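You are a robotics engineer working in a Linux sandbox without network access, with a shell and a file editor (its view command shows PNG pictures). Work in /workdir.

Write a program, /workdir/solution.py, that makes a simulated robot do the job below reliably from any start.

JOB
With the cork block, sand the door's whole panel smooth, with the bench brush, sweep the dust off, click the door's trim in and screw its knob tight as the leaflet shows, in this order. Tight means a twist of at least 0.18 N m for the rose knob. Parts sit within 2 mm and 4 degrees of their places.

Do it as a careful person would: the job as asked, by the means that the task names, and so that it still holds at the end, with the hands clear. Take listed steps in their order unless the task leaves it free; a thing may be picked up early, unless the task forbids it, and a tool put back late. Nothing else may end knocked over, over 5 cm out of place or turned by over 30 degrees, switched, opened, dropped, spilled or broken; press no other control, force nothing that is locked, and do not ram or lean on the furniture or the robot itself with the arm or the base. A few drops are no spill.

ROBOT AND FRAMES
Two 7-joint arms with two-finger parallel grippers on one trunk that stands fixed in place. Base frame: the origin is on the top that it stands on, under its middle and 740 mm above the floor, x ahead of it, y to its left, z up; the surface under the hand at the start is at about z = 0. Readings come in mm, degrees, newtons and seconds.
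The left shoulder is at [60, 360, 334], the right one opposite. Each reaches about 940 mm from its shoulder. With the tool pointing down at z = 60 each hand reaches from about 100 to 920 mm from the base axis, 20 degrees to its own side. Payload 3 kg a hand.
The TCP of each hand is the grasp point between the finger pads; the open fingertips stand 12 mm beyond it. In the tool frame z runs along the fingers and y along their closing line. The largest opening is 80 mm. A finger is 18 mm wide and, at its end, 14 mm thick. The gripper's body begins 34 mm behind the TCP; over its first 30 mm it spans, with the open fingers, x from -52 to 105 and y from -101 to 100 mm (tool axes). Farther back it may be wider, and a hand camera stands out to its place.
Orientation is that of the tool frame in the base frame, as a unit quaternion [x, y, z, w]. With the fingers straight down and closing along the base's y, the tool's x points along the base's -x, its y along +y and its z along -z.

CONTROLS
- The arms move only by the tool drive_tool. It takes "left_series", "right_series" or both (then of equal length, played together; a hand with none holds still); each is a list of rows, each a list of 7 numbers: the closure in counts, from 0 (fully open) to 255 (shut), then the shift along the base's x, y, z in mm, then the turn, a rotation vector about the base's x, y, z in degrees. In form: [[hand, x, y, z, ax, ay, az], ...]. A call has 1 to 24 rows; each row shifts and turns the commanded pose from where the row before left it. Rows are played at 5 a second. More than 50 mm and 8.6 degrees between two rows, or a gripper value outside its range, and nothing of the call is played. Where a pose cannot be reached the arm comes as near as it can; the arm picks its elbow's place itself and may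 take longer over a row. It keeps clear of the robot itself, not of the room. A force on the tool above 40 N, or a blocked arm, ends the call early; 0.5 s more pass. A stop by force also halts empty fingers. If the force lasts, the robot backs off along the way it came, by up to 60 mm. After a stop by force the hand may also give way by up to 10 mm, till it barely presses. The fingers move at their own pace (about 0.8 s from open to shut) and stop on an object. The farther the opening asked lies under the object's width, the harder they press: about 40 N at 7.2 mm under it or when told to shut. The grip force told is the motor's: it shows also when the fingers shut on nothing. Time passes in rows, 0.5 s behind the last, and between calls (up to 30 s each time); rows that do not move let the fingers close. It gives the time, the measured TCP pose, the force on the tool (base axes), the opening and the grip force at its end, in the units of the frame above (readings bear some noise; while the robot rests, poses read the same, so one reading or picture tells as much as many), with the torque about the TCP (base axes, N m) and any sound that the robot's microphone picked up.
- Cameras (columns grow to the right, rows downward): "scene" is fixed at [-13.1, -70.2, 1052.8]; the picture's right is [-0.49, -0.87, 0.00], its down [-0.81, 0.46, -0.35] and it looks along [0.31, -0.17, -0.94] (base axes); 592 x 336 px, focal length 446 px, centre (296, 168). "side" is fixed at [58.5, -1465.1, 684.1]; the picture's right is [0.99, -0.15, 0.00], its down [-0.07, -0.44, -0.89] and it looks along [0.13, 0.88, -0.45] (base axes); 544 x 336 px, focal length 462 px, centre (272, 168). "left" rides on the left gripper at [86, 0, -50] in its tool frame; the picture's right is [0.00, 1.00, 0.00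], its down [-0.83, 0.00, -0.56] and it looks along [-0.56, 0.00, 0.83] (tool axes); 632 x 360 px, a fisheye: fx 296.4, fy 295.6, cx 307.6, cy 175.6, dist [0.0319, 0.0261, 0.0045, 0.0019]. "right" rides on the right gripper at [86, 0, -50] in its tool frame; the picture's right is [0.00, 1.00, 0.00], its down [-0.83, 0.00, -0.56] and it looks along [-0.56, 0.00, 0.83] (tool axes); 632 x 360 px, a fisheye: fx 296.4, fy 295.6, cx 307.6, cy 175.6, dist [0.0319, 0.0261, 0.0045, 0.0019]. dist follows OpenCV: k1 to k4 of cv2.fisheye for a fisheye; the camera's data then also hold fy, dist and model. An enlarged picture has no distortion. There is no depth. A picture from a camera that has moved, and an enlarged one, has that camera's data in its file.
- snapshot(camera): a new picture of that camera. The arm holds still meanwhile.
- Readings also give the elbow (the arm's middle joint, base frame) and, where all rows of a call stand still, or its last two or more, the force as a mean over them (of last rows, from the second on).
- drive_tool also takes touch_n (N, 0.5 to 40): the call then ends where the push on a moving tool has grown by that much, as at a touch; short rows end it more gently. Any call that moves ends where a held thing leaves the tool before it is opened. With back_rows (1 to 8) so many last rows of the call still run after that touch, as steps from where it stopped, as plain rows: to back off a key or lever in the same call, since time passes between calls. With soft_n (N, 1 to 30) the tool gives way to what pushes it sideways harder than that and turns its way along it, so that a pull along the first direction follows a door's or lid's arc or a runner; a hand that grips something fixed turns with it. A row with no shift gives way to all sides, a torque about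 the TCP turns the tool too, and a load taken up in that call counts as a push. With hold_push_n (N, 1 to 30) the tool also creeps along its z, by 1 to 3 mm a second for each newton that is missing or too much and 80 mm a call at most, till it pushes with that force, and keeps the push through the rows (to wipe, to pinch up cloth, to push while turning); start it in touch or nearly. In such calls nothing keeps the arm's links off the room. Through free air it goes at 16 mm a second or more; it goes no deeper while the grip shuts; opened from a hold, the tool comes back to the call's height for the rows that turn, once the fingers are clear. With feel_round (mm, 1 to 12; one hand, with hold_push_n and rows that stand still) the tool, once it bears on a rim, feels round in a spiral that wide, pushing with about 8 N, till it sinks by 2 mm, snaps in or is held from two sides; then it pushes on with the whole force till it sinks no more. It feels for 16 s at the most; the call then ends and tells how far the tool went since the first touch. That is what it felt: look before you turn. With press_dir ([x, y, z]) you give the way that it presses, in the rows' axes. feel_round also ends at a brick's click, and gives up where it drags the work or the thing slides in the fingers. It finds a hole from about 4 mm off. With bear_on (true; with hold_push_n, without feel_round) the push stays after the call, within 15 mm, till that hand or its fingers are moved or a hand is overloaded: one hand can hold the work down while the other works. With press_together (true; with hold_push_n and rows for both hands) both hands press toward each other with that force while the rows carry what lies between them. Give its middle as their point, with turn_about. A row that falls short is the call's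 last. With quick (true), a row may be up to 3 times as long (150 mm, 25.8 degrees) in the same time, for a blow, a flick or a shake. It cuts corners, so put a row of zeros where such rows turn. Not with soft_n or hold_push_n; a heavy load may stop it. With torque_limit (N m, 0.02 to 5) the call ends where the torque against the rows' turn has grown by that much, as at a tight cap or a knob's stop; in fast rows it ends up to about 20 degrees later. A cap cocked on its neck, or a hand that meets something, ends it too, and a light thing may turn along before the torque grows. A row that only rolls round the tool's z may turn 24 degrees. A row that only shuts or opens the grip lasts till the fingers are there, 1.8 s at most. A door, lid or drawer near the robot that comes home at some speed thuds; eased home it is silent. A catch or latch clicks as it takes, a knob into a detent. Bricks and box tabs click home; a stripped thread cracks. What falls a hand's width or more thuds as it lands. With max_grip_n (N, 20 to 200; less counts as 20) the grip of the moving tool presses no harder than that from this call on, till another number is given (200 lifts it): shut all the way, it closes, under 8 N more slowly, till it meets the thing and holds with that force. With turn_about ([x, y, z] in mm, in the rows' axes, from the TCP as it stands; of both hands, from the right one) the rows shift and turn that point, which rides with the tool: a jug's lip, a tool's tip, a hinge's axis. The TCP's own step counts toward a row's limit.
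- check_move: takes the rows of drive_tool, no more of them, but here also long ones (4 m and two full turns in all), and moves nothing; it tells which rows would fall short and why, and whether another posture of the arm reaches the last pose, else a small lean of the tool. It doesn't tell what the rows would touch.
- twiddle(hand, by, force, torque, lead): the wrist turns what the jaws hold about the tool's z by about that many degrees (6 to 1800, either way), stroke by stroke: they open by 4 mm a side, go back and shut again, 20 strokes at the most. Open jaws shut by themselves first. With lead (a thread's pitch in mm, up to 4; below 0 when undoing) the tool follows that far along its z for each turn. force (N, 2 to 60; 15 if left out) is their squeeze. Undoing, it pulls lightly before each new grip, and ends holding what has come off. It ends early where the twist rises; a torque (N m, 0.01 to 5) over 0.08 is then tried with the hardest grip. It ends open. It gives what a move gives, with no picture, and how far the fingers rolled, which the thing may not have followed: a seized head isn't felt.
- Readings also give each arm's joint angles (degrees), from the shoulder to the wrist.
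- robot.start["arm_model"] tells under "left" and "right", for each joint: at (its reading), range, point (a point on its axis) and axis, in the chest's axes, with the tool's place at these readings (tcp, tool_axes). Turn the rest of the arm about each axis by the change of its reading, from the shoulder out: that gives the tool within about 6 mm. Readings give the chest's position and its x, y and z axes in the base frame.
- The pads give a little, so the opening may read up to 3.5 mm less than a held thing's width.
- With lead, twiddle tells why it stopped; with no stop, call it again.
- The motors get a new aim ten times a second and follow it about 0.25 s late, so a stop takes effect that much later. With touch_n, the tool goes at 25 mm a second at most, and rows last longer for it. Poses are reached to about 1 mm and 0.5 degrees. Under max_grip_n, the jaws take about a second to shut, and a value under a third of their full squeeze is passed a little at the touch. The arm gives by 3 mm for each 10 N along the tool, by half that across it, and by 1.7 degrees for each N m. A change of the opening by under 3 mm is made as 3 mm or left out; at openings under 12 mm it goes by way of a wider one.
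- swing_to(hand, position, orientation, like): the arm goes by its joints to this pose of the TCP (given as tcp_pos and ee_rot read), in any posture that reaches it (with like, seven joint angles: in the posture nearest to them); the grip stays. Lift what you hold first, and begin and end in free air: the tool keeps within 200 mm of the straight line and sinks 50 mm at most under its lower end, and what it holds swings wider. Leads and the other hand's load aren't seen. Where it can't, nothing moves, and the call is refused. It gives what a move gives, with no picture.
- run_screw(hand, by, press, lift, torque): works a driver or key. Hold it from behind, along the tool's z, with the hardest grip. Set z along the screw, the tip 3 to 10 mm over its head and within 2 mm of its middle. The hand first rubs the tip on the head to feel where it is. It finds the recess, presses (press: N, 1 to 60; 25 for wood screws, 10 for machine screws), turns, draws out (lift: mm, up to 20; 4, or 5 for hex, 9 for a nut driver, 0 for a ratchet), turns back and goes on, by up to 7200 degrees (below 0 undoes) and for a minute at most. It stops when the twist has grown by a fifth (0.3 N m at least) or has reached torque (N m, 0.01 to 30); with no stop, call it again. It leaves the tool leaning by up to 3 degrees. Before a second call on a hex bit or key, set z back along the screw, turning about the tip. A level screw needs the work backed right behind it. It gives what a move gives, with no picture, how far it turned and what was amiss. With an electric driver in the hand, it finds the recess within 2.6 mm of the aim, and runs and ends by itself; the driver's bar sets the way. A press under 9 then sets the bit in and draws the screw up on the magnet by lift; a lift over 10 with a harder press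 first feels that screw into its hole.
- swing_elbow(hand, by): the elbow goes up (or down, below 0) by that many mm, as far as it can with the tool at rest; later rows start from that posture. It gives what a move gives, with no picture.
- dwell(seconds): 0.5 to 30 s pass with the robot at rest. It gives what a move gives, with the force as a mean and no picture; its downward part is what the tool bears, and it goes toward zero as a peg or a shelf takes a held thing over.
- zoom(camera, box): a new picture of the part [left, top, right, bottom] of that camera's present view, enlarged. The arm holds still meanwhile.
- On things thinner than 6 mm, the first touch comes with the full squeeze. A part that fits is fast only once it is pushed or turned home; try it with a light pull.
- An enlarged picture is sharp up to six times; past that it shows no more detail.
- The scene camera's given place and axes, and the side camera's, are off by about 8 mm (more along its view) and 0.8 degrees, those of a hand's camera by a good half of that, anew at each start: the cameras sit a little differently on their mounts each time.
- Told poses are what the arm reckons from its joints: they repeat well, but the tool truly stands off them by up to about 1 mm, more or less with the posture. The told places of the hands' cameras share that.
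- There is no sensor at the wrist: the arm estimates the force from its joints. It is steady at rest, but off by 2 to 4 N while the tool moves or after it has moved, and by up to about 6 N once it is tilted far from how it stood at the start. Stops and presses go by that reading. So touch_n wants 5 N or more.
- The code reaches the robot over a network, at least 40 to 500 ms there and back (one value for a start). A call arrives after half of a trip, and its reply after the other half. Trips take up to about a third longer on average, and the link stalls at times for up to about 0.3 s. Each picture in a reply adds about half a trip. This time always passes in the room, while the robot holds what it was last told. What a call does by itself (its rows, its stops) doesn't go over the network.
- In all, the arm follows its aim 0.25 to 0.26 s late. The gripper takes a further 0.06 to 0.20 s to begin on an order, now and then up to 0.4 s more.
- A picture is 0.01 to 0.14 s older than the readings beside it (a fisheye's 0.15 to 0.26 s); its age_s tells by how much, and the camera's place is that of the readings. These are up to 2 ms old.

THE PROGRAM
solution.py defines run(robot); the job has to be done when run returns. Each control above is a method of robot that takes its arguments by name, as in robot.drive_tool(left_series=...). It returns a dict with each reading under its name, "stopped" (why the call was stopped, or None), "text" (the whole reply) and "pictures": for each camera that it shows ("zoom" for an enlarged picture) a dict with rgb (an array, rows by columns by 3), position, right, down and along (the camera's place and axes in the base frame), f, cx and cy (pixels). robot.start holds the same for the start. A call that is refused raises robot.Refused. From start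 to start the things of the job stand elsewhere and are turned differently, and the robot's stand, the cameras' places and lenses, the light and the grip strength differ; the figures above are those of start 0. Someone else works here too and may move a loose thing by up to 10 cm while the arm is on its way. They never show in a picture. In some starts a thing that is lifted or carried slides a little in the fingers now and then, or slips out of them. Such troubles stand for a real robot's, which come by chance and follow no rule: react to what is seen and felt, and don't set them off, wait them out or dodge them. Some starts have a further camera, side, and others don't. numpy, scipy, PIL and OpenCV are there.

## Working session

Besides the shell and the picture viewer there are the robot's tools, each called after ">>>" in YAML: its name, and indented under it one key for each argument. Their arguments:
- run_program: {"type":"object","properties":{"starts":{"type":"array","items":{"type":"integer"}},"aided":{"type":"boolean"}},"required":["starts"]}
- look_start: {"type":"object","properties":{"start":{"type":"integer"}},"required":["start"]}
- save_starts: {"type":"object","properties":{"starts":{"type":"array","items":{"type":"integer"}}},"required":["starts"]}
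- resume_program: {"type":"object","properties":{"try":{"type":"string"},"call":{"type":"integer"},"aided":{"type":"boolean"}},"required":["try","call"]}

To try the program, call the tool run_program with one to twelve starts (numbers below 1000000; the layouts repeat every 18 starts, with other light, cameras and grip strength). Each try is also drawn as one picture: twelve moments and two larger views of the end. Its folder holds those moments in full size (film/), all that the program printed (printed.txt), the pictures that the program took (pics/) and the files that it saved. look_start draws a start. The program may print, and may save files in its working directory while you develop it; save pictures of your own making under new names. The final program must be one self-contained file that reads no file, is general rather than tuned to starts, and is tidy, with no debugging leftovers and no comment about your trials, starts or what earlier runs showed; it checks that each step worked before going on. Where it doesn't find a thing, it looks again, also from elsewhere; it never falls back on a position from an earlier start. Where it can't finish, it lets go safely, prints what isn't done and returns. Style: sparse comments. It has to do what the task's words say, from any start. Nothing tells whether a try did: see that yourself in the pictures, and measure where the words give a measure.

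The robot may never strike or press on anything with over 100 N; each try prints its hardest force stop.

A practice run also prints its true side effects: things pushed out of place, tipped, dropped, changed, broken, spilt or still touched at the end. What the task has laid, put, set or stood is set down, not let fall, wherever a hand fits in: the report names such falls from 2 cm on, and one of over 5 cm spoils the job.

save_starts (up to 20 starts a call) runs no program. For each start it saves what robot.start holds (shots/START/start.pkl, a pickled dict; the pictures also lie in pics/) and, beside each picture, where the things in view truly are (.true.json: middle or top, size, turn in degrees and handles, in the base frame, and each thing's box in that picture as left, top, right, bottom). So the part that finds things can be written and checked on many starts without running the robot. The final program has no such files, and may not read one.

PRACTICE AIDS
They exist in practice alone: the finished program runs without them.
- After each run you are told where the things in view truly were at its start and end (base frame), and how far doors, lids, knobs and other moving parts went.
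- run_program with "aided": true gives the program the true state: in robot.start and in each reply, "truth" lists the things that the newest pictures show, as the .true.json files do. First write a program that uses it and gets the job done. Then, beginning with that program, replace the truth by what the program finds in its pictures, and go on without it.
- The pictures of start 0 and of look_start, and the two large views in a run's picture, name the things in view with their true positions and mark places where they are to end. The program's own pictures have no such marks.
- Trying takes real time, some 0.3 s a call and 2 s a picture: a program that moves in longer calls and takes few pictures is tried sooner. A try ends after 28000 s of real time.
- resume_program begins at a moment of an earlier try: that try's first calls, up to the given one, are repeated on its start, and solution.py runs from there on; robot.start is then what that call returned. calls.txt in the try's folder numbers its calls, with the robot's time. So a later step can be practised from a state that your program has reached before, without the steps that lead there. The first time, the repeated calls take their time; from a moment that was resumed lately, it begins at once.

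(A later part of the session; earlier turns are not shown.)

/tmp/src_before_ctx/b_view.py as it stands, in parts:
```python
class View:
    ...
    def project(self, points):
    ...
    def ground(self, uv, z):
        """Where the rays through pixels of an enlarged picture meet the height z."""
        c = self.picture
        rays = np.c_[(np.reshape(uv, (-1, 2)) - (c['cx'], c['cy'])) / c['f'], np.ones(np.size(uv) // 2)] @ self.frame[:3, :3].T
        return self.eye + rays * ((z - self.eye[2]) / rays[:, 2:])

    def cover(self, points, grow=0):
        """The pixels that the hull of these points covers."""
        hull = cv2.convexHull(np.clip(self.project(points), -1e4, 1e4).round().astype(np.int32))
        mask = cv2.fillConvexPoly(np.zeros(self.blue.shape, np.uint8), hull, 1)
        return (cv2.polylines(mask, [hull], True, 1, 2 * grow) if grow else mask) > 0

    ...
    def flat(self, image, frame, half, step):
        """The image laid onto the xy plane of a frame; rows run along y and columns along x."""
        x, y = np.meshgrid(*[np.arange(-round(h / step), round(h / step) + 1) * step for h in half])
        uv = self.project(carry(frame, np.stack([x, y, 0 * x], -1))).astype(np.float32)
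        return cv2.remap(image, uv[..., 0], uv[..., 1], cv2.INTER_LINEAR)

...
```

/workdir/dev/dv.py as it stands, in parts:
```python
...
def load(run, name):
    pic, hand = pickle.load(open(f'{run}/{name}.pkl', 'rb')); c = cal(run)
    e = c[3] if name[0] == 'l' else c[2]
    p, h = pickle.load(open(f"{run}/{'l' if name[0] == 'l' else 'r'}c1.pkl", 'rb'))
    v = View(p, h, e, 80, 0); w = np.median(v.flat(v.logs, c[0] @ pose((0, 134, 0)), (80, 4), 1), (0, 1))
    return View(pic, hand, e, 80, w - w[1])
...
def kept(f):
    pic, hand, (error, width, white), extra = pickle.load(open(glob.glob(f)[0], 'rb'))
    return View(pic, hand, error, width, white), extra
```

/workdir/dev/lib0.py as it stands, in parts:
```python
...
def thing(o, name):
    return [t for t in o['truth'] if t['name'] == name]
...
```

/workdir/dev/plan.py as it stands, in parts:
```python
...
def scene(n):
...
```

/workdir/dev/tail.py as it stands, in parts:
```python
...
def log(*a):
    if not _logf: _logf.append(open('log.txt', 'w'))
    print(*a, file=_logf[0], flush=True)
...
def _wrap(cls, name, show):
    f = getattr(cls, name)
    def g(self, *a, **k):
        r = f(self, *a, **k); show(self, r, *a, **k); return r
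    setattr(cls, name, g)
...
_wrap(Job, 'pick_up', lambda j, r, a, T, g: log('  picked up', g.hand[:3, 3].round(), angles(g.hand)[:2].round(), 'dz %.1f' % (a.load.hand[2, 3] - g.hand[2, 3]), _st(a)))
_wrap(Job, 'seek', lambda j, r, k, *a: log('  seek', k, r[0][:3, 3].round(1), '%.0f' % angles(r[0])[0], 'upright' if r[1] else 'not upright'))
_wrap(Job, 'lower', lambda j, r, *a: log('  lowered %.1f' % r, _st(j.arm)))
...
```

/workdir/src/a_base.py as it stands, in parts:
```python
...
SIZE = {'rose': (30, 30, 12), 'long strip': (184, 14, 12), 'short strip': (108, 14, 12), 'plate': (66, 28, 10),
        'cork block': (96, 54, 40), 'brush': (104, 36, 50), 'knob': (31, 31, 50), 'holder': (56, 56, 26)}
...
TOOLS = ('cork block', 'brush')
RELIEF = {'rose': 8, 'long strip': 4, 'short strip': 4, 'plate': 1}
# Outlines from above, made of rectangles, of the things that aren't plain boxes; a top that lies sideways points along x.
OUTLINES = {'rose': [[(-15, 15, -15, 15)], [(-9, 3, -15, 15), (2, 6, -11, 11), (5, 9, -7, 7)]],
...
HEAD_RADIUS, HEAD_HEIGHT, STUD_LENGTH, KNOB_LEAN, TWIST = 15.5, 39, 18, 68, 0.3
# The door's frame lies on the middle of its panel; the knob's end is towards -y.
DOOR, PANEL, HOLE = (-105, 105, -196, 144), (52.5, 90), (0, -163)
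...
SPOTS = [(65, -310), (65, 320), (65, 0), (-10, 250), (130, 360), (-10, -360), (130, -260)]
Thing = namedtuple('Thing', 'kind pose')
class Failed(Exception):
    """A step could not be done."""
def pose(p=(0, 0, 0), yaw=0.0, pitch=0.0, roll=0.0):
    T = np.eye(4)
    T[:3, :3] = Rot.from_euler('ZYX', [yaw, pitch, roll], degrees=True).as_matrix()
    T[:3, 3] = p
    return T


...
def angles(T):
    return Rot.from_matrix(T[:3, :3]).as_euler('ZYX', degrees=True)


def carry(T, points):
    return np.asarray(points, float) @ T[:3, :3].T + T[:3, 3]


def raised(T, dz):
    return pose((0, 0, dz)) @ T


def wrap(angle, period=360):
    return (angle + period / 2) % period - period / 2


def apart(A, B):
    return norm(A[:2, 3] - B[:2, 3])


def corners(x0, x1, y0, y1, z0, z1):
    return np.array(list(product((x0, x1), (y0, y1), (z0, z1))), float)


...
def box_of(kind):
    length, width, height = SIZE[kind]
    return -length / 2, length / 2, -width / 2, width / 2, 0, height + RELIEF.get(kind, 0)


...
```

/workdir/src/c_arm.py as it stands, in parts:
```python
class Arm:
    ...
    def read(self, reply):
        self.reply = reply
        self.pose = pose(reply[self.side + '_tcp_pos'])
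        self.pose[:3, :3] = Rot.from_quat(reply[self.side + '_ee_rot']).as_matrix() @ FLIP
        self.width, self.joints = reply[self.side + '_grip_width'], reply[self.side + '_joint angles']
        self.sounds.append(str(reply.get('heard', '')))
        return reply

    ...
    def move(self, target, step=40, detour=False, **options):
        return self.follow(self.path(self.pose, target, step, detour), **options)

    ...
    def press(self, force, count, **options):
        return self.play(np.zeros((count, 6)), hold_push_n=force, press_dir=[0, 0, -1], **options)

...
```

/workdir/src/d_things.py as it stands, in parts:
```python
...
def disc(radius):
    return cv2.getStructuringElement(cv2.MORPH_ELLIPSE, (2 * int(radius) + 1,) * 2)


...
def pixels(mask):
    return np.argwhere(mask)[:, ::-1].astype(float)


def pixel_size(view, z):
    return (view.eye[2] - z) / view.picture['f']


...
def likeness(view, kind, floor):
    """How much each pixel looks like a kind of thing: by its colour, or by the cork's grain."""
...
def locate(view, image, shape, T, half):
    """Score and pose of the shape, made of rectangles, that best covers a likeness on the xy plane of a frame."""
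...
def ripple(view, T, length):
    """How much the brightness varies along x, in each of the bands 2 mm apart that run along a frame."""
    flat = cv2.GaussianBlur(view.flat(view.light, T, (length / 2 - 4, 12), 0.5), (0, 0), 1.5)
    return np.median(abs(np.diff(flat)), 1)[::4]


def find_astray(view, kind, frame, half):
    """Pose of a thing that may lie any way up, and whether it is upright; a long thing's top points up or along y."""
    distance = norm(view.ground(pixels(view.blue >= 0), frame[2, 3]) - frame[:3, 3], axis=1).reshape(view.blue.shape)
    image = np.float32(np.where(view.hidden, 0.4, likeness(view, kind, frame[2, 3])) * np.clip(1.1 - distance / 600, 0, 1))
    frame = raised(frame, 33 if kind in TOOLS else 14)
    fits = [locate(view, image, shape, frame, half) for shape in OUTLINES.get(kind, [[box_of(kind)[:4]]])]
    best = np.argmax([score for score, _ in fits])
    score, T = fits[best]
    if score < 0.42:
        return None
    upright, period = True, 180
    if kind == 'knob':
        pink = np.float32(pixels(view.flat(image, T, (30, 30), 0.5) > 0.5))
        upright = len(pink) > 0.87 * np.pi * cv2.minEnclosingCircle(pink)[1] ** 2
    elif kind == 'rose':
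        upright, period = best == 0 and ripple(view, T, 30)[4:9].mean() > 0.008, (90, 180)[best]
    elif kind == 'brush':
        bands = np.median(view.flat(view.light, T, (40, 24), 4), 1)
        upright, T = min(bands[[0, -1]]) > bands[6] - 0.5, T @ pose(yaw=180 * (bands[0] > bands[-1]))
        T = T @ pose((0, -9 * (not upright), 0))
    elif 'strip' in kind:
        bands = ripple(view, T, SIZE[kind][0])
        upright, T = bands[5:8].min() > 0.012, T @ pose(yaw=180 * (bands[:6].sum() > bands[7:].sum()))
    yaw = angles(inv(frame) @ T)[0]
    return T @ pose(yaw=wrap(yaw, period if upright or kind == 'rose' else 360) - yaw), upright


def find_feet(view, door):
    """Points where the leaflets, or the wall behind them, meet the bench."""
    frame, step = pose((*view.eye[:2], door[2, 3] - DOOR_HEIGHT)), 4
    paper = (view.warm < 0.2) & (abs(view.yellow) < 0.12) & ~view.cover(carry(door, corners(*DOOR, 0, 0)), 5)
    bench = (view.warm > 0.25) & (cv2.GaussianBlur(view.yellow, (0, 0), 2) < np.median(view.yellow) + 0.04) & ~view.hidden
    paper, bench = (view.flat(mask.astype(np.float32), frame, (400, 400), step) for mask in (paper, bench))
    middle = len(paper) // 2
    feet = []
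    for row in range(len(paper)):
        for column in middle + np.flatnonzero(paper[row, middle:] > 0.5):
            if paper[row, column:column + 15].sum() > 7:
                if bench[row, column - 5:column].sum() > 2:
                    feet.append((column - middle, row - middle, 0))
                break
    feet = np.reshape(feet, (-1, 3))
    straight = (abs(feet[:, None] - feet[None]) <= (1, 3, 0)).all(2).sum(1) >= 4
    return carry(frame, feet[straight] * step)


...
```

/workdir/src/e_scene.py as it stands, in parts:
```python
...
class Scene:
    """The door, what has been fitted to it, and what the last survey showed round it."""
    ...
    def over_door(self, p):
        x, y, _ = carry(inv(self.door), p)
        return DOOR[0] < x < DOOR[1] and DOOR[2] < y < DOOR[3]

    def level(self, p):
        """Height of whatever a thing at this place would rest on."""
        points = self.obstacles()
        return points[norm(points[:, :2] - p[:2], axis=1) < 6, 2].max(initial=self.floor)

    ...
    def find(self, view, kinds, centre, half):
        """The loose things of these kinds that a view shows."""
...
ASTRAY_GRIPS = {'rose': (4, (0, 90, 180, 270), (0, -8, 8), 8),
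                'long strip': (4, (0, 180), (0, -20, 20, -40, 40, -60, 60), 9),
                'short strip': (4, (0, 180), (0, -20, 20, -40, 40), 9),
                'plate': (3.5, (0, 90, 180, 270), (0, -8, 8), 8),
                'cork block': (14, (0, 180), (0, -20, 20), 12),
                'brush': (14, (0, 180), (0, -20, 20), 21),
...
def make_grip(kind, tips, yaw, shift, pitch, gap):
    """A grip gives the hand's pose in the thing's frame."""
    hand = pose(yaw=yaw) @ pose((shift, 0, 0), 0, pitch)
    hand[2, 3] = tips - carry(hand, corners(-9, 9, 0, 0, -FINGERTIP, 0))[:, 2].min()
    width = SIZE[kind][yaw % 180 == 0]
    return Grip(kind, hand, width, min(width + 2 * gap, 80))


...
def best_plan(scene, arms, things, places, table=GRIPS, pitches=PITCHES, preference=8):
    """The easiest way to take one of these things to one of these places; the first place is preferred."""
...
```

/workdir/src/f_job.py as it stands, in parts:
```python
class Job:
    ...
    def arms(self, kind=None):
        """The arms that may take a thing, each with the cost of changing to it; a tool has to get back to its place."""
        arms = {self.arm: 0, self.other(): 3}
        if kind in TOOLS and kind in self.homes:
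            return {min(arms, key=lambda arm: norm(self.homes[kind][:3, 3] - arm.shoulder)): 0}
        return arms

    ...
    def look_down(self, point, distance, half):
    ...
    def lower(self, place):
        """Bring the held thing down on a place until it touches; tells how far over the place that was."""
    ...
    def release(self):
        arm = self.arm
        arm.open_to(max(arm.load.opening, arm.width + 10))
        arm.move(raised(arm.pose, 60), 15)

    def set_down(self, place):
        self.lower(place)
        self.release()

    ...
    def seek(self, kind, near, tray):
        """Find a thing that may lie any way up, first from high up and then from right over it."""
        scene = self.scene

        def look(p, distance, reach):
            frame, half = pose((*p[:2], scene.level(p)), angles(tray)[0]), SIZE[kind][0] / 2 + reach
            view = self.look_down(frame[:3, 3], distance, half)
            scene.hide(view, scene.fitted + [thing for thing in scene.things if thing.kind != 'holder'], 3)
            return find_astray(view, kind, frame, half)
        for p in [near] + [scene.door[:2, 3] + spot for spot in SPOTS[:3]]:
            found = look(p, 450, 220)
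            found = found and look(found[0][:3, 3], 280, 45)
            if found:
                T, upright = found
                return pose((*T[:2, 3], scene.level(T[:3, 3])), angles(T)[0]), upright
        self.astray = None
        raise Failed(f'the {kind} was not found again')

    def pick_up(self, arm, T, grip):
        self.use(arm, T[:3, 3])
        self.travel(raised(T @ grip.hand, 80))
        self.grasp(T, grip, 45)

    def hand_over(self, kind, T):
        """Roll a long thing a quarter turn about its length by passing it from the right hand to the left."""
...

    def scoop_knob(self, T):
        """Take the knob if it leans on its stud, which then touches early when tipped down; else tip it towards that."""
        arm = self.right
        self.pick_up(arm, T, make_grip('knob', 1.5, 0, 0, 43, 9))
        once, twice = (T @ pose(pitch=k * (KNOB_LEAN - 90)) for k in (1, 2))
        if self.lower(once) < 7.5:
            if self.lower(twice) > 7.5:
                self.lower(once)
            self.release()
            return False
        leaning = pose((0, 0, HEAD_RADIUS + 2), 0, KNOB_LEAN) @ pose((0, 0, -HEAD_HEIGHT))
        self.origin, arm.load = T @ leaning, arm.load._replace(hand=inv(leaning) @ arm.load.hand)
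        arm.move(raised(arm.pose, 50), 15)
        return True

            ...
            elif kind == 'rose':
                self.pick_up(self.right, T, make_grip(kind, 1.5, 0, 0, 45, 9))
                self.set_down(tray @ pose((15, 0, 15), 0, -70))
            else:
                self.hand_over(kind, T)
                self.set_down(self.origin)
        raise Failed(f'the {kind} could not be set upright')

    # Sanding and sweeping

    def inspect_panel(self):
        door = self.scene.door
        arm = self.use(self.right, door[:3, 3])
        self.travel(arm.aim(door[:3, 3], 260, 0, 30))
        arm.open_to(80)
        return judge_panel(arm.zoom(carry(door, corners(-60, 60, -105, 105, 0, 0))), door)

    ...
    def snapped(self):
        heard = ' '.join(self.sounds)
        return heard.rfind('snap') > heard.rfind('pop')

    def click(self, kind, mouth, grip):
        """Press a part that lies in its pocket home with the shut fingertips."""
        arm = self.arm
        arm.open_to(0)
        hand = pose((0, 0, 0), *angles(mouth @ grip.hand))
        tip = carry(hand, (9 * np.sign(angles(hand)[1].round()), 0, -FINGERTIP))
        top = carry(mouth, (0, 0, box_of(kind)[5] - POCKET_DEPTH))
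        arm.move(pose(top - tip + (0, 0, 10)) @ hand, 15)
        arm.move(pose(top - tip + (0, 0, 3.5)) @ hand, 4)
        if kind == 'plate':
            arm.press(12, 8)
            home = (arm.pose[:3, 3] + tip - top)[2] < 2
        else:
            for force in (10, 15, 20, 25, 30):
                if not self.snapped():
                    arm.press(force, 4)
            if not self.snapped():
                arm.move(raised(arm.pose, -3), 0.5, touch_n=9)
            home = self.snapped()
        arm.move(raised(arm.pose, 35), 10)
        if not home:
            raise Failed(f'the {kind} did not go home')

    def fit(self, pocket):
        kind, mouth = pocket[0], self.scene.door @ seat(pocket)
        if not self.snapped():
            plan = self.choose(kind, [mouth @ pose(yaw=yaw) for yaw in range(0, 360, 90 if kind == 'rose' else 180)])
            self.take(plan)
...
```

```bash
cd /workdir; python3 - <<'E'
def sub(f,a,b):
    s=open(f).read(); assert s.count(a)==1,(f,a,s.count(a)); open(f,'w').write(s.replace(a,b))
a='src/a_base.py'; d='src/d_things.py'; e='src/e_scene.py'; f='src/f_job.py'
s=open(a).read(); i=s.index('# Outlines from above'); j=s.index("# The door's frame")
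s=s[:i]+'''# Outlines from above, made of rectangles, of the things that look different once they are tipped over.
OUTLINES = {'rose': [[(-15, 15, -15, 15)], [(-9, 3, -15, 15), (2, 6, -11, 11), (5, 9, -7, 7)]],
            'cork block': [[(-48, 48, -27, 27)], [(-48, 48, -20, 20)]],
            'brush': [[(-52, 52, -18, 18)], [(-52, 52, -25, 25)]]}
# The share of a tool's side that its paper or bristles take up.
SOLE = {'cork block': 0.38, 'brush': 0.6}
# The knob's radius at several heights, and the tilts at which it can rest: on its stud, its side, its edge and its top.
KNOB_PROFILE = ((17, 8.6), (30, 15), (40.5, 15.3), (45.5, 14), (50, 8.8))
LEANING, LYING, ON_EDGE, ON_TOP = 68, 90, 137, 180
HEAD_RADIUS, HEAD_HEIGHT, STUD_LENGTH, TWIST = 15.5, 39, 18, 0.3
'''+s[j:]
open(a,'w').write(s)
s=open(d).read(); i=s.index('def find_astray'); j=s.index('def find_feet')
s=s[:i]+'''def soles(view, kind, floor):
    """The pixels that show a tool's working side: green paper or dark bristles."""
    if kind == 'cork block':
        mask = (view.yellow > 0.5) & (view.logs[..., 0] < view.light)
    else:
        mask = (view.warm < 0.28) & (view.light < np.percentile(view.light, 98) - 0.9)
    return np.float32(cv2.morphologyEx(np.uint8(mask & ~view.hidden), cv2.MORPH_CLOSE, disc(5 / pixel_size(view, floor))))


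def fit_knob(view, pink, head):
    """Pose and tilt of the knob whose head is near a frame, by the convex outline of its pink part."""
    around = np.radians(np.arange(0, 360, 7.5))
    ring, p = np.c_[np.cos(around), np.sin(around)], head[:3, 3]
    model = np.concatenate([np.c_[r * ring, np.full(len(ring), z - HEAD_HEIGHT)] for z, r in KNOB_PROFILE])
    points = view.ground(pixels(pink > 0.5), p[2])
    extents = (points[norm(points - p, axis=1) < 33, :2] @ ring.T).max(0)
    fits = []
    for tilt, yaw in [(0, angles(head)[0]), *product((LEANING, LYING, ON_EDGE), range(0, 360, 4))]:
        drawn = view.ground(view.project(carry(pose(p, yaw, tilt), model)), p[2])[:, :2]
        shift, error = np.linalg.lstsq(np.c_[ring, np.ones(len(ring))], extents - (drawn @ ring.T).max(0), rcond=None)[:2]
        fits.append((error[0] + 3 * (tilt > 0), tilt, yaw, *shift[:2]))
    _, tilt, yaw, x, y = min(fits)
    T = pose(p + (x, y, 0), yaw)
    stud_up = np.median(view.yellow[view.cover(carry(T, corners(-2, 2, -2, 2, 8, HEAD_HEIGHT)))]) > -0.13
    return T, tilt or ON_TOP * stud_up


def find_astray(view, kind, frame, half):
    """Pose and tilt of a thing that may lie any way up; tipped over, its top points along x or, if it is long, along y."""
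    distance = norm(view.ground(pixels(view.blue >= 0), frame[2, 3]) - frame[:3, 3], axis=1).reshape(view.blue.shape)
    like, sole = likeness(view, kind, frame[2, 3]), soles(view, kind, frame[2, 3]) if kind in TOOLS else 0
    image = np.float32(np.where(view.hidden, 0.4, np.maximum(like, 0.8 * sole)) * np.clip(1.1 - distance / 600, 0, 1))
    frame = raised(frame, 42 if kind in TOOLS else 14)
    fits = [locate(view, image, shape, frame, half) for shape in OUTLINES.get(kind, [[box_of(kind)[:4]]])]
    best = np.argmax([score for score, _ in fits])
    score, T = fits[best]
    if score < 0.42:
        return None
    if kind == 'knob':
        return fit_knob(view, like, pose(T[:3, 3], angles(frame)[0]))
    upright, period = True, 180
    if kind == 'rose':
        upright, period = best == 0 and ripple(view, T, 30)[4:9].mean() > 0.008, (90, 180)[best]
    elif kind in TOOLS:
        bands = view.flat(sole, T, (40, OUTLINES[kind][best][0][3]), 1).mean(1)
        upright, T = bands.mean() < 0.55 * SOLE[kind], T @ pose(yaw=180 * (bands[:15].sum() < bands[-15:].sum()))
    elif 'strip' in kind:
        bands = ripple(view, T, SIZE[kind][0])
        upright, T = bands[5:8].min() > 0.012, T @ pose(yaw=180 * (bands[:6].sum() > bands[7:].sum()))
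    yaw = angles(inv(frame) @ T)[0]
    return T @ pose(yaw=wrap(yaw, period if upright or kind == 'rose' else 360) - yaw), 0 if upright else LYING


'''+s[j:]
open(d,'w').write(s)
sub(e,"'cork block': (14, (0, 180), (0, -20, 20), 12),","'cork block': (20, (0, 180), (0, -20, 20), 12),")
sub(f,"""                T, upright = found
                return pose((*T[:2, 3], scene.level(T[:3, 3])), angles(T)[0]), upright""","""                T, tilt = found
                return pose((*T[:2, 3], scene.level(T[:3, 3])), angles(T)[0]), tilt""")
s=open(f).read(); i=s.index('    def scoop_knob'); j=s.index('    # Sanding and sweeping')
s=s[:i]+'''    def scoop_knob(self, T, tilt):
        """Tip the knob towards leaning on its stud, from where the hand can turn it upright; tells whether it is held."""
        arm = self.right
        self.pick_up(arm, T, make_grip('knob', 1.5, 0, 0, 43, 9))
        head = pose((0, 0, HEAD_RADIUS + 2))
        if tilt > LYING:
            self.set_down(T @ head @ pose(pitch=(ON_EDGE if tilt == ON_TOP else LEANING) - tilt) @ inv(head))
            return False
        # The stud of a leaning knob touches early when it is tipped further.
        once, twice = (T @ pose(pitch=k * (LEANING - LYING)) for k in (1, 2))
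        if self.lower(once) < 7.5:
            if self.lower(twice) > 7.5:
                self.lower(once)
            self.release()
            return False
        leaning = head @ pose(pitch=LEANING) @ pose((0, 0, -HEAD_HEIGHT))
        self.origin, arm.load = T @ leaning, arm.load._replace(hand=inv(leaning) @ arm.load.hand)
        arm.move(raised(arm.pose, 50), 15)
        return True

    def retrieve(self):
        """Lay the thing that has gone astray on the panel and turn it the right way up; the knob stays in the hand."""
        kind, near, tray = self.astray, self.arm.pose[:3, 3], self.scene.door @ pose((25, 0, 0), 90)
        for _ in range(8):
            T, tilt = self.seek(kind, near, tray)
            ready = kind in TOOLS and not tilt
            near, on_tray = tray[:3, 3], apart(T, tray) < 35 and (ready or abs(angles(inv(tray) @ T)[0]) < 30)
            if not tilt and (on_tray or kind == 'knob'):
                if self.scene.over_door(T[:3, 3]):
                    self.last_seen[kind] = SPOTS[2]
                return
            if not on_tray:
                things = [Thing(kind, T @ pose(yaw=yaw)) for yaw in range(0, 180, 45 if tilt == ON_TOP else 180)]
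                places = [(self.scene.door if ready else tray) @ pose(yaw=yaw) for yaw in (0, 180)]
                plan = best_plan(self.scene, self.arms(), things, places, ASTRAY_GRIPS, preference=40 * (tilt and kind != 'rose'))
                if not plan.arm:
                    raise Failed(f'the {kind} lies where it cannot be taken')
                self.pick_up(plan.arm, plan.thing.pose, plan.grip)
                self.set_down(plan.place)
            elif kind == 'knob':
                if self.scoop_knob(T, tilt):
                    return
            elif kind == 'rose':
                self.pick_up(self.right, T, make_grip(kind, 1.5, 0, 0, 45, 9))
                self.set_down(tray @ pose((15, 0, 15), 0, -70))
            else:
                self.hand_over(kind, T)
                self.set_down(self.origin)
        raise Failed(f'the {kind} could not be set upright')

'''+s[j:]
open(f,'w').write(s)
sub(f,"""        if kind == 'plate':
            arm.press(12, 8)
            home = (arm.pose[:3, 3] + tip - top)[2] < 2
        else:
            for force in (10, 15, 20, 25, 30):
                if not self.snapped():
                    arm.press(force, 4)
            if not self.snapped():
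                arm.move(raised(arm.pose, -3), 0.5, touch_n=9)
            home = self.snapped()
        arm.move(raised(arm.pose, 35), 10)
        if not home:
            raise Failed(f'the {kind} did not go home')
""","""        if kind == 'plate':
            arm.press(12, 8)
        else:
            for force in (10, 15, 20, 25, 30):
                if not self.snapped():
                    arm.press(force, 4)
            if not self.snapped():
                arm.move(raised(arm.pose, -3), 0.5, touch_n=9)
        proud = (arm.pose[:3, 3] + tip - top)[2]
        arm.move(raised(arm.pose, 35), 10)
        if not (proud < 2.5 and self.lies_in(mouth, kind) if kind == 'plate' else self.snapped()):
            raise Failed(f'the {kind} did not go home')

    def lies_in(self, mouth, kind):
        \"\"\"Whether a part that has no catch to be heard is seen in its pocket.\"\"\"
        view = self.look_down(mouth[:3, 3], 280, SIZE[kind][0])
        return any(apart(thing.pose, mouth) < 3 for thing in self.scene.find(view, [kind], mouth[:3, 3], 100))
""")
sub('dev/tail.py',"'upright' if r[1] else 'not upright'","'tilt', r[1]")
open('dev/tail.py','a').write("_wrap(Job, 'lies_in', lambda j, r, m, k: log('  lies_in', r))\n")
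E
cat > /tmp/k6.py <<'E'
exec(open('/workdir/dev/dv.py').read())
import re
for run in sorted(glob.glob('runs/041_start*'))+['runs/039_start26','runs/037_start13']:
    txt=open(run+'/log.txt').read()
    # pair each look picture with the kind being sought
    kinds=[]; cur=None; n=0
    ev=re.findall(r'retrieve (.*)|(score) .*|seek (?:.*) \[(.*?)\] .*\n(?:\s+truth \((.*)\))?',txt)
    fs=sorted(glob.glob(run+'/*look.pkl')); k=0; seen=set()
    if 'start26' in run: ev=[('knob','','','')]+[('','score','','')]*4
    for r,s,p,t in ev:
        if r: cur=r
        if s and k<len(fs):
            f=fs[k]; k+=1
            if cur=='plate' or 'rose' in cur or 'strip' in cur: continue
            n=sum(1 for q in seen if q[0]==cur)
            if n>=(6 if cur!='knob' else 4) : continue
            seen.add((cur,f))
            v,ex=kept(f); c=v.ground(np.array(v.rgb.shape[1::-1])/2,0)[0]; sc=Scene(ex[2],[]); lvl=30 if sc.over_door(c) else 0
            c=v.ground(np.array(v.rgb.shape[1::-1])/2,lvl)[0]; far=v.eye[2]>400
            o=find_astray(v,cur,pose(c,90),SIZE[cur][0]/2+(220 if far else 45))
            print(f[9:-9],cur[:5],'far' if far else 'near',o and '%s %.0f t%d'%(o[0][:2,3].round(),angles(o[0])[0],o[1]),end=' | ')
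        if t: print('TRUTH',t)
    print()
E
python3 /tmp/k6.py 2>&1 | awk '!(/^TRUTH/)' | sed 's/start//g; s/\.0//g' | cut -c1-260
```

```text
0/013 cork  far [ 302. -489.] 10 t0 | 0/014 cork  near [ 310. -492.] 8 t0 | TRUTH [302, -487, 49], 10, 13
0/015 cork  far [ 336. -284.] -0 t0 | 0/016 cork  near [ 336. -283.] -0 t0 | TRUTH [336, -284, 50], -1, 0
0/022 brush far [ 213. -708.] 150 t90 | 0/023 brush far None | 0/024 brush far None | 0/025 brush far None | TRUTH [345, -653, 6], -82, 0
0/051 knob far [ 291. -398.] -76 t68 | 0/052 knob near [ 291. -399.] -80 t90 | TRUTH [289, -385, 43], -172, 91
0/053 knob far [ 358. -283.] 96 t68 | 0/054 knob near [ 358. -282.] 96 t90 | TRUTH [359, -297, 46], 5, 90

1/013 cork  far [ 337. -557.] -179 t90 | 1/014 cork  far [ 343. -563.] 3 t0 | 1/015 cork  near [ 338. -563.] -179 t90 | TRUTH [338, -559, 27], 2, 92
1/016 cork  far [ 341. -563.] 2 t0 | 1/017 cork  near [ 338. -564.] -179 t90 | TRUTH [338, -559, 27], 2, 92
1/018 cork  far [ 330. -287.] -0 t0 | 1/028 brush far [ 316. -562.] 175 t0 | 1/029 brush near [ 317. -560.] 176 t0 | TRUTH [317, -560, 25], -4, 0
1/030 brush far [ 366. -296.] 88 t0 | 1/031 brush near [ 366. -294.] 89 t0 | TRUTH [363, -284, 108], 90, 3
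1/034 brush far [ 366. -291.] 88 t0 | 1/035 brush near [ 361. -298.] 89 t0 | TRUTH [363, -284, 108], 90, 3

11/013 cork  far [ 261. -550.] 178 t90 | 11/014 cork  far [ 275. -559.] 178 t0 | 11/015 cork  far [451. 231.] -90 t90 | 11/016 cork  far None | 11/033 brush far [ 306. -616.] 171 t0 | 11/034 brush near [ 306. -614.] 171 t0 | TRUTH [306, -613, 25], -9, 0
11/035 brush far [ 306. -615.] 170 t0 | 11/036 brush near [ 307. -613.] 171 t0 | TRUTH [306, -613, 25], -9, 0
11/037 brush far [ 361. -287.] 89 t0 | 11/038 brush near [ 361. -285.] 90 t0 | TRUTH [360, -286, 55], 89, 0
11/059 knob far [ 319. -557.] 140 t68 | 11/060 knob near [ 320. -555.] 136 t68 | TRUTH [328, -563, 12], 59, 68
11/061 knob far [ 359. -292.] -132 t68 | 11/062 knob near [ 359. -291.] -132 t68 | TRUTH [367, -281, 42], 150, 68

13/013 cork  far [ 254. -553.] 176 t0 | 13/014 cork  near [ 255. -553.] 174 t0 | TRUTH [254, -551, 20], -5, 0
13/015 cork  far [ 336. -285.] -0 t0 | 13/016 cork  near [ 335. -283.] -0 t0 | TRUTH [335, -284, 50], 0, 0
13/022 brush far [ 402. -557.] -167 t90 | 13/023 brush far [ 406. -567.] -168 t90 | 13/024 brush far None | 13/025 brush far None | TRUTH [449, -610, 6], -90, 0
13/051 knob far [ 470. -470.] 90 t180 | 13/052 knob near [ 471. -469.] 90 t180 | TRUTH [471, -469, 25], -124, 180
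13/055 knob far [ 471. -470.] 90 t180 | 13/056 knob near [ 470. -469.] 90 t180 | TRUTH [471, -469, 25], -124, 180

5/013 cork  far [ 210. -533.] 165 t0 | 5/014 cork  near [ 209. -533.] 162 t0 | TRUTH [211, -528, 30], -15, 30
5/015 cork  far [ 338. -282.] -0 t0 | 5/016 cork  near [ 337. -281.] -0 t0 | TRUTH [337, -282, 50], 0, 0
5/022 brush far [ 202. -653.] -177 t90 | 5/023 brush far None | 5/024 brush far None | 5/025 brush far None | TRUTH [359, -607, 6], -80, 0
5/051 knob far [ 351. -563.] 12 t137 | 5/052 knob near [ 351. -563.] 12 t137 | TRUTH [341, -566, 22], 19, 137
5/053 knob far [ 353. -284.] 76 t137 | 5/054 knob near [ 354. -284.] 72 t137 | TRUTH [351, -294, 52], 122, 137

6/013 cork  far [ 281. -552.] 6 t0 | 6/014 cork  near [ 283. -550.] 10 t0 | TRUTH [283, -548, 20], 9, 0
6/015 cork  far [ 337. -283.] 4 t0 | 6/016 cork  near [ 336. -283.] 4 t0 | TRUTH [336, -283, 50], 3, 0
6/022 brush far [ 229. -523.] 6 t90 | 6/023 brush near [ 230. -524.] 4 t90 | TRUTH [231, -524, 33], 6, 70
6/024 brush far [ 361. -302.] 87 t90 | 6/025 brush far None | 6/026 brush far None | 6/027 brush far [ 364. -302.] 87 t90 | TRUTH [399, -598, 6], -105, 0
6/055 knob far [ 365. -563.] 24 t137 | 6/056 knob near [ 365. -563.] 28 t137 | TRUTH [356, -568, 22], -28, 137
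6/057 knob far [ 362. -568.] 64 t137 | 6/058 knob near [ 363. -568.] 60 t137 | TRUTH [358, -577, 22], -19, 137

26/052 knob far [ 535. -580.] 90 t0 | 26/053 knob near [ 538. -580.] 90 t0 | 26/054 knob far [ 359. -287.] 90 t0 | 26/055 knob near [ 360. -286.] 90 t0 | 
13/016 knob far [ 280. -209.] -56 t68 | 13/017 knob near [ 281. -209.] -56 t68 | TRUTH [273, -198, 41], -106, 63
13/018 knob far [ 361. -282.] 88 t68 | 13/019 knob near [ 361. -282.] 88 t68 | TRUTH [361, -295, 42], 34, 68
13/022 brush far [ 310. -222.] -0 t0 | 13/023 brush near [ 310. -220.] 2 t0 | TRUTH [310, -220, 55], 3, 0
13/024 brush far [ 364. -283.] 86 t0 | 13/025 brush near [ 362. -283.] 91 t0 | TRUTH [360, -283, 55], 90, 0
```

```bash
cd /workdir && ls . src dev runs && wc -l src/*.py && cat dev/build.sh
```

```text
.:
dev
pics
runs
shots
solution.py
src
start0

dev:
ba.npy
ba.py
build.sh
cl.sh
drop.py
dv.py
exp1.py
exp2.py
exp3.py
exp4.py
exp5.py
exp6.py
exp7.py
exp8.py
exp9.py
kin.py
lg.sh
lib0.py
m1.png
m2.png
meas.py
mont.py
plan.py
tail.py
tl.sh
vis.py

runs:
002_start0
003_start0
004_start0
005_start0
006_start0
007_start0
008_start0
009_start0
010_start0
011_start0
012_start0
013_start0
014_start0
015_start0
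016_start0
016_start7
017_start0
017_start7
018_start12
018_start13
018_start16
018_start2
018_start4
018_start5
018_start8
018_start9
019_start0
020_start0
021_start0
022_start1
023_start1
024_start1
025_start1
026_start22
026_start27
027_start21
027_start35
028_start21
029_start21
030_start21
031_start21
032_start21
033_start21
034_start21
035_start21
036_start21
037_start13
037_start7
038_start19
038_start20
039_start23
039_start24
039_start25
039_start26
040_start28
040_start29
040_start30
040_start31
040_start32
040_start33
040_start34
040_start36
041_start0
041_start1
041_start11
041_start13
041_start5
041_start6

src:
a_base.py
b_view.py
c_arm.py
d_things.py
e_scene.py
f_job.py
  114 src/a_base.py
  168 src/b_view.py
  149 src/c_arm.py
  203 src/d_things.py
  145 src/e_scene.py
  514 src/f_job.py
 1293 total
#!/bin/bash
cd /workdir; cat src/[a-y]_*.py "$@" > solution.py; python3 -c "import ast;ast.parse(open('solution.py').read())"
```

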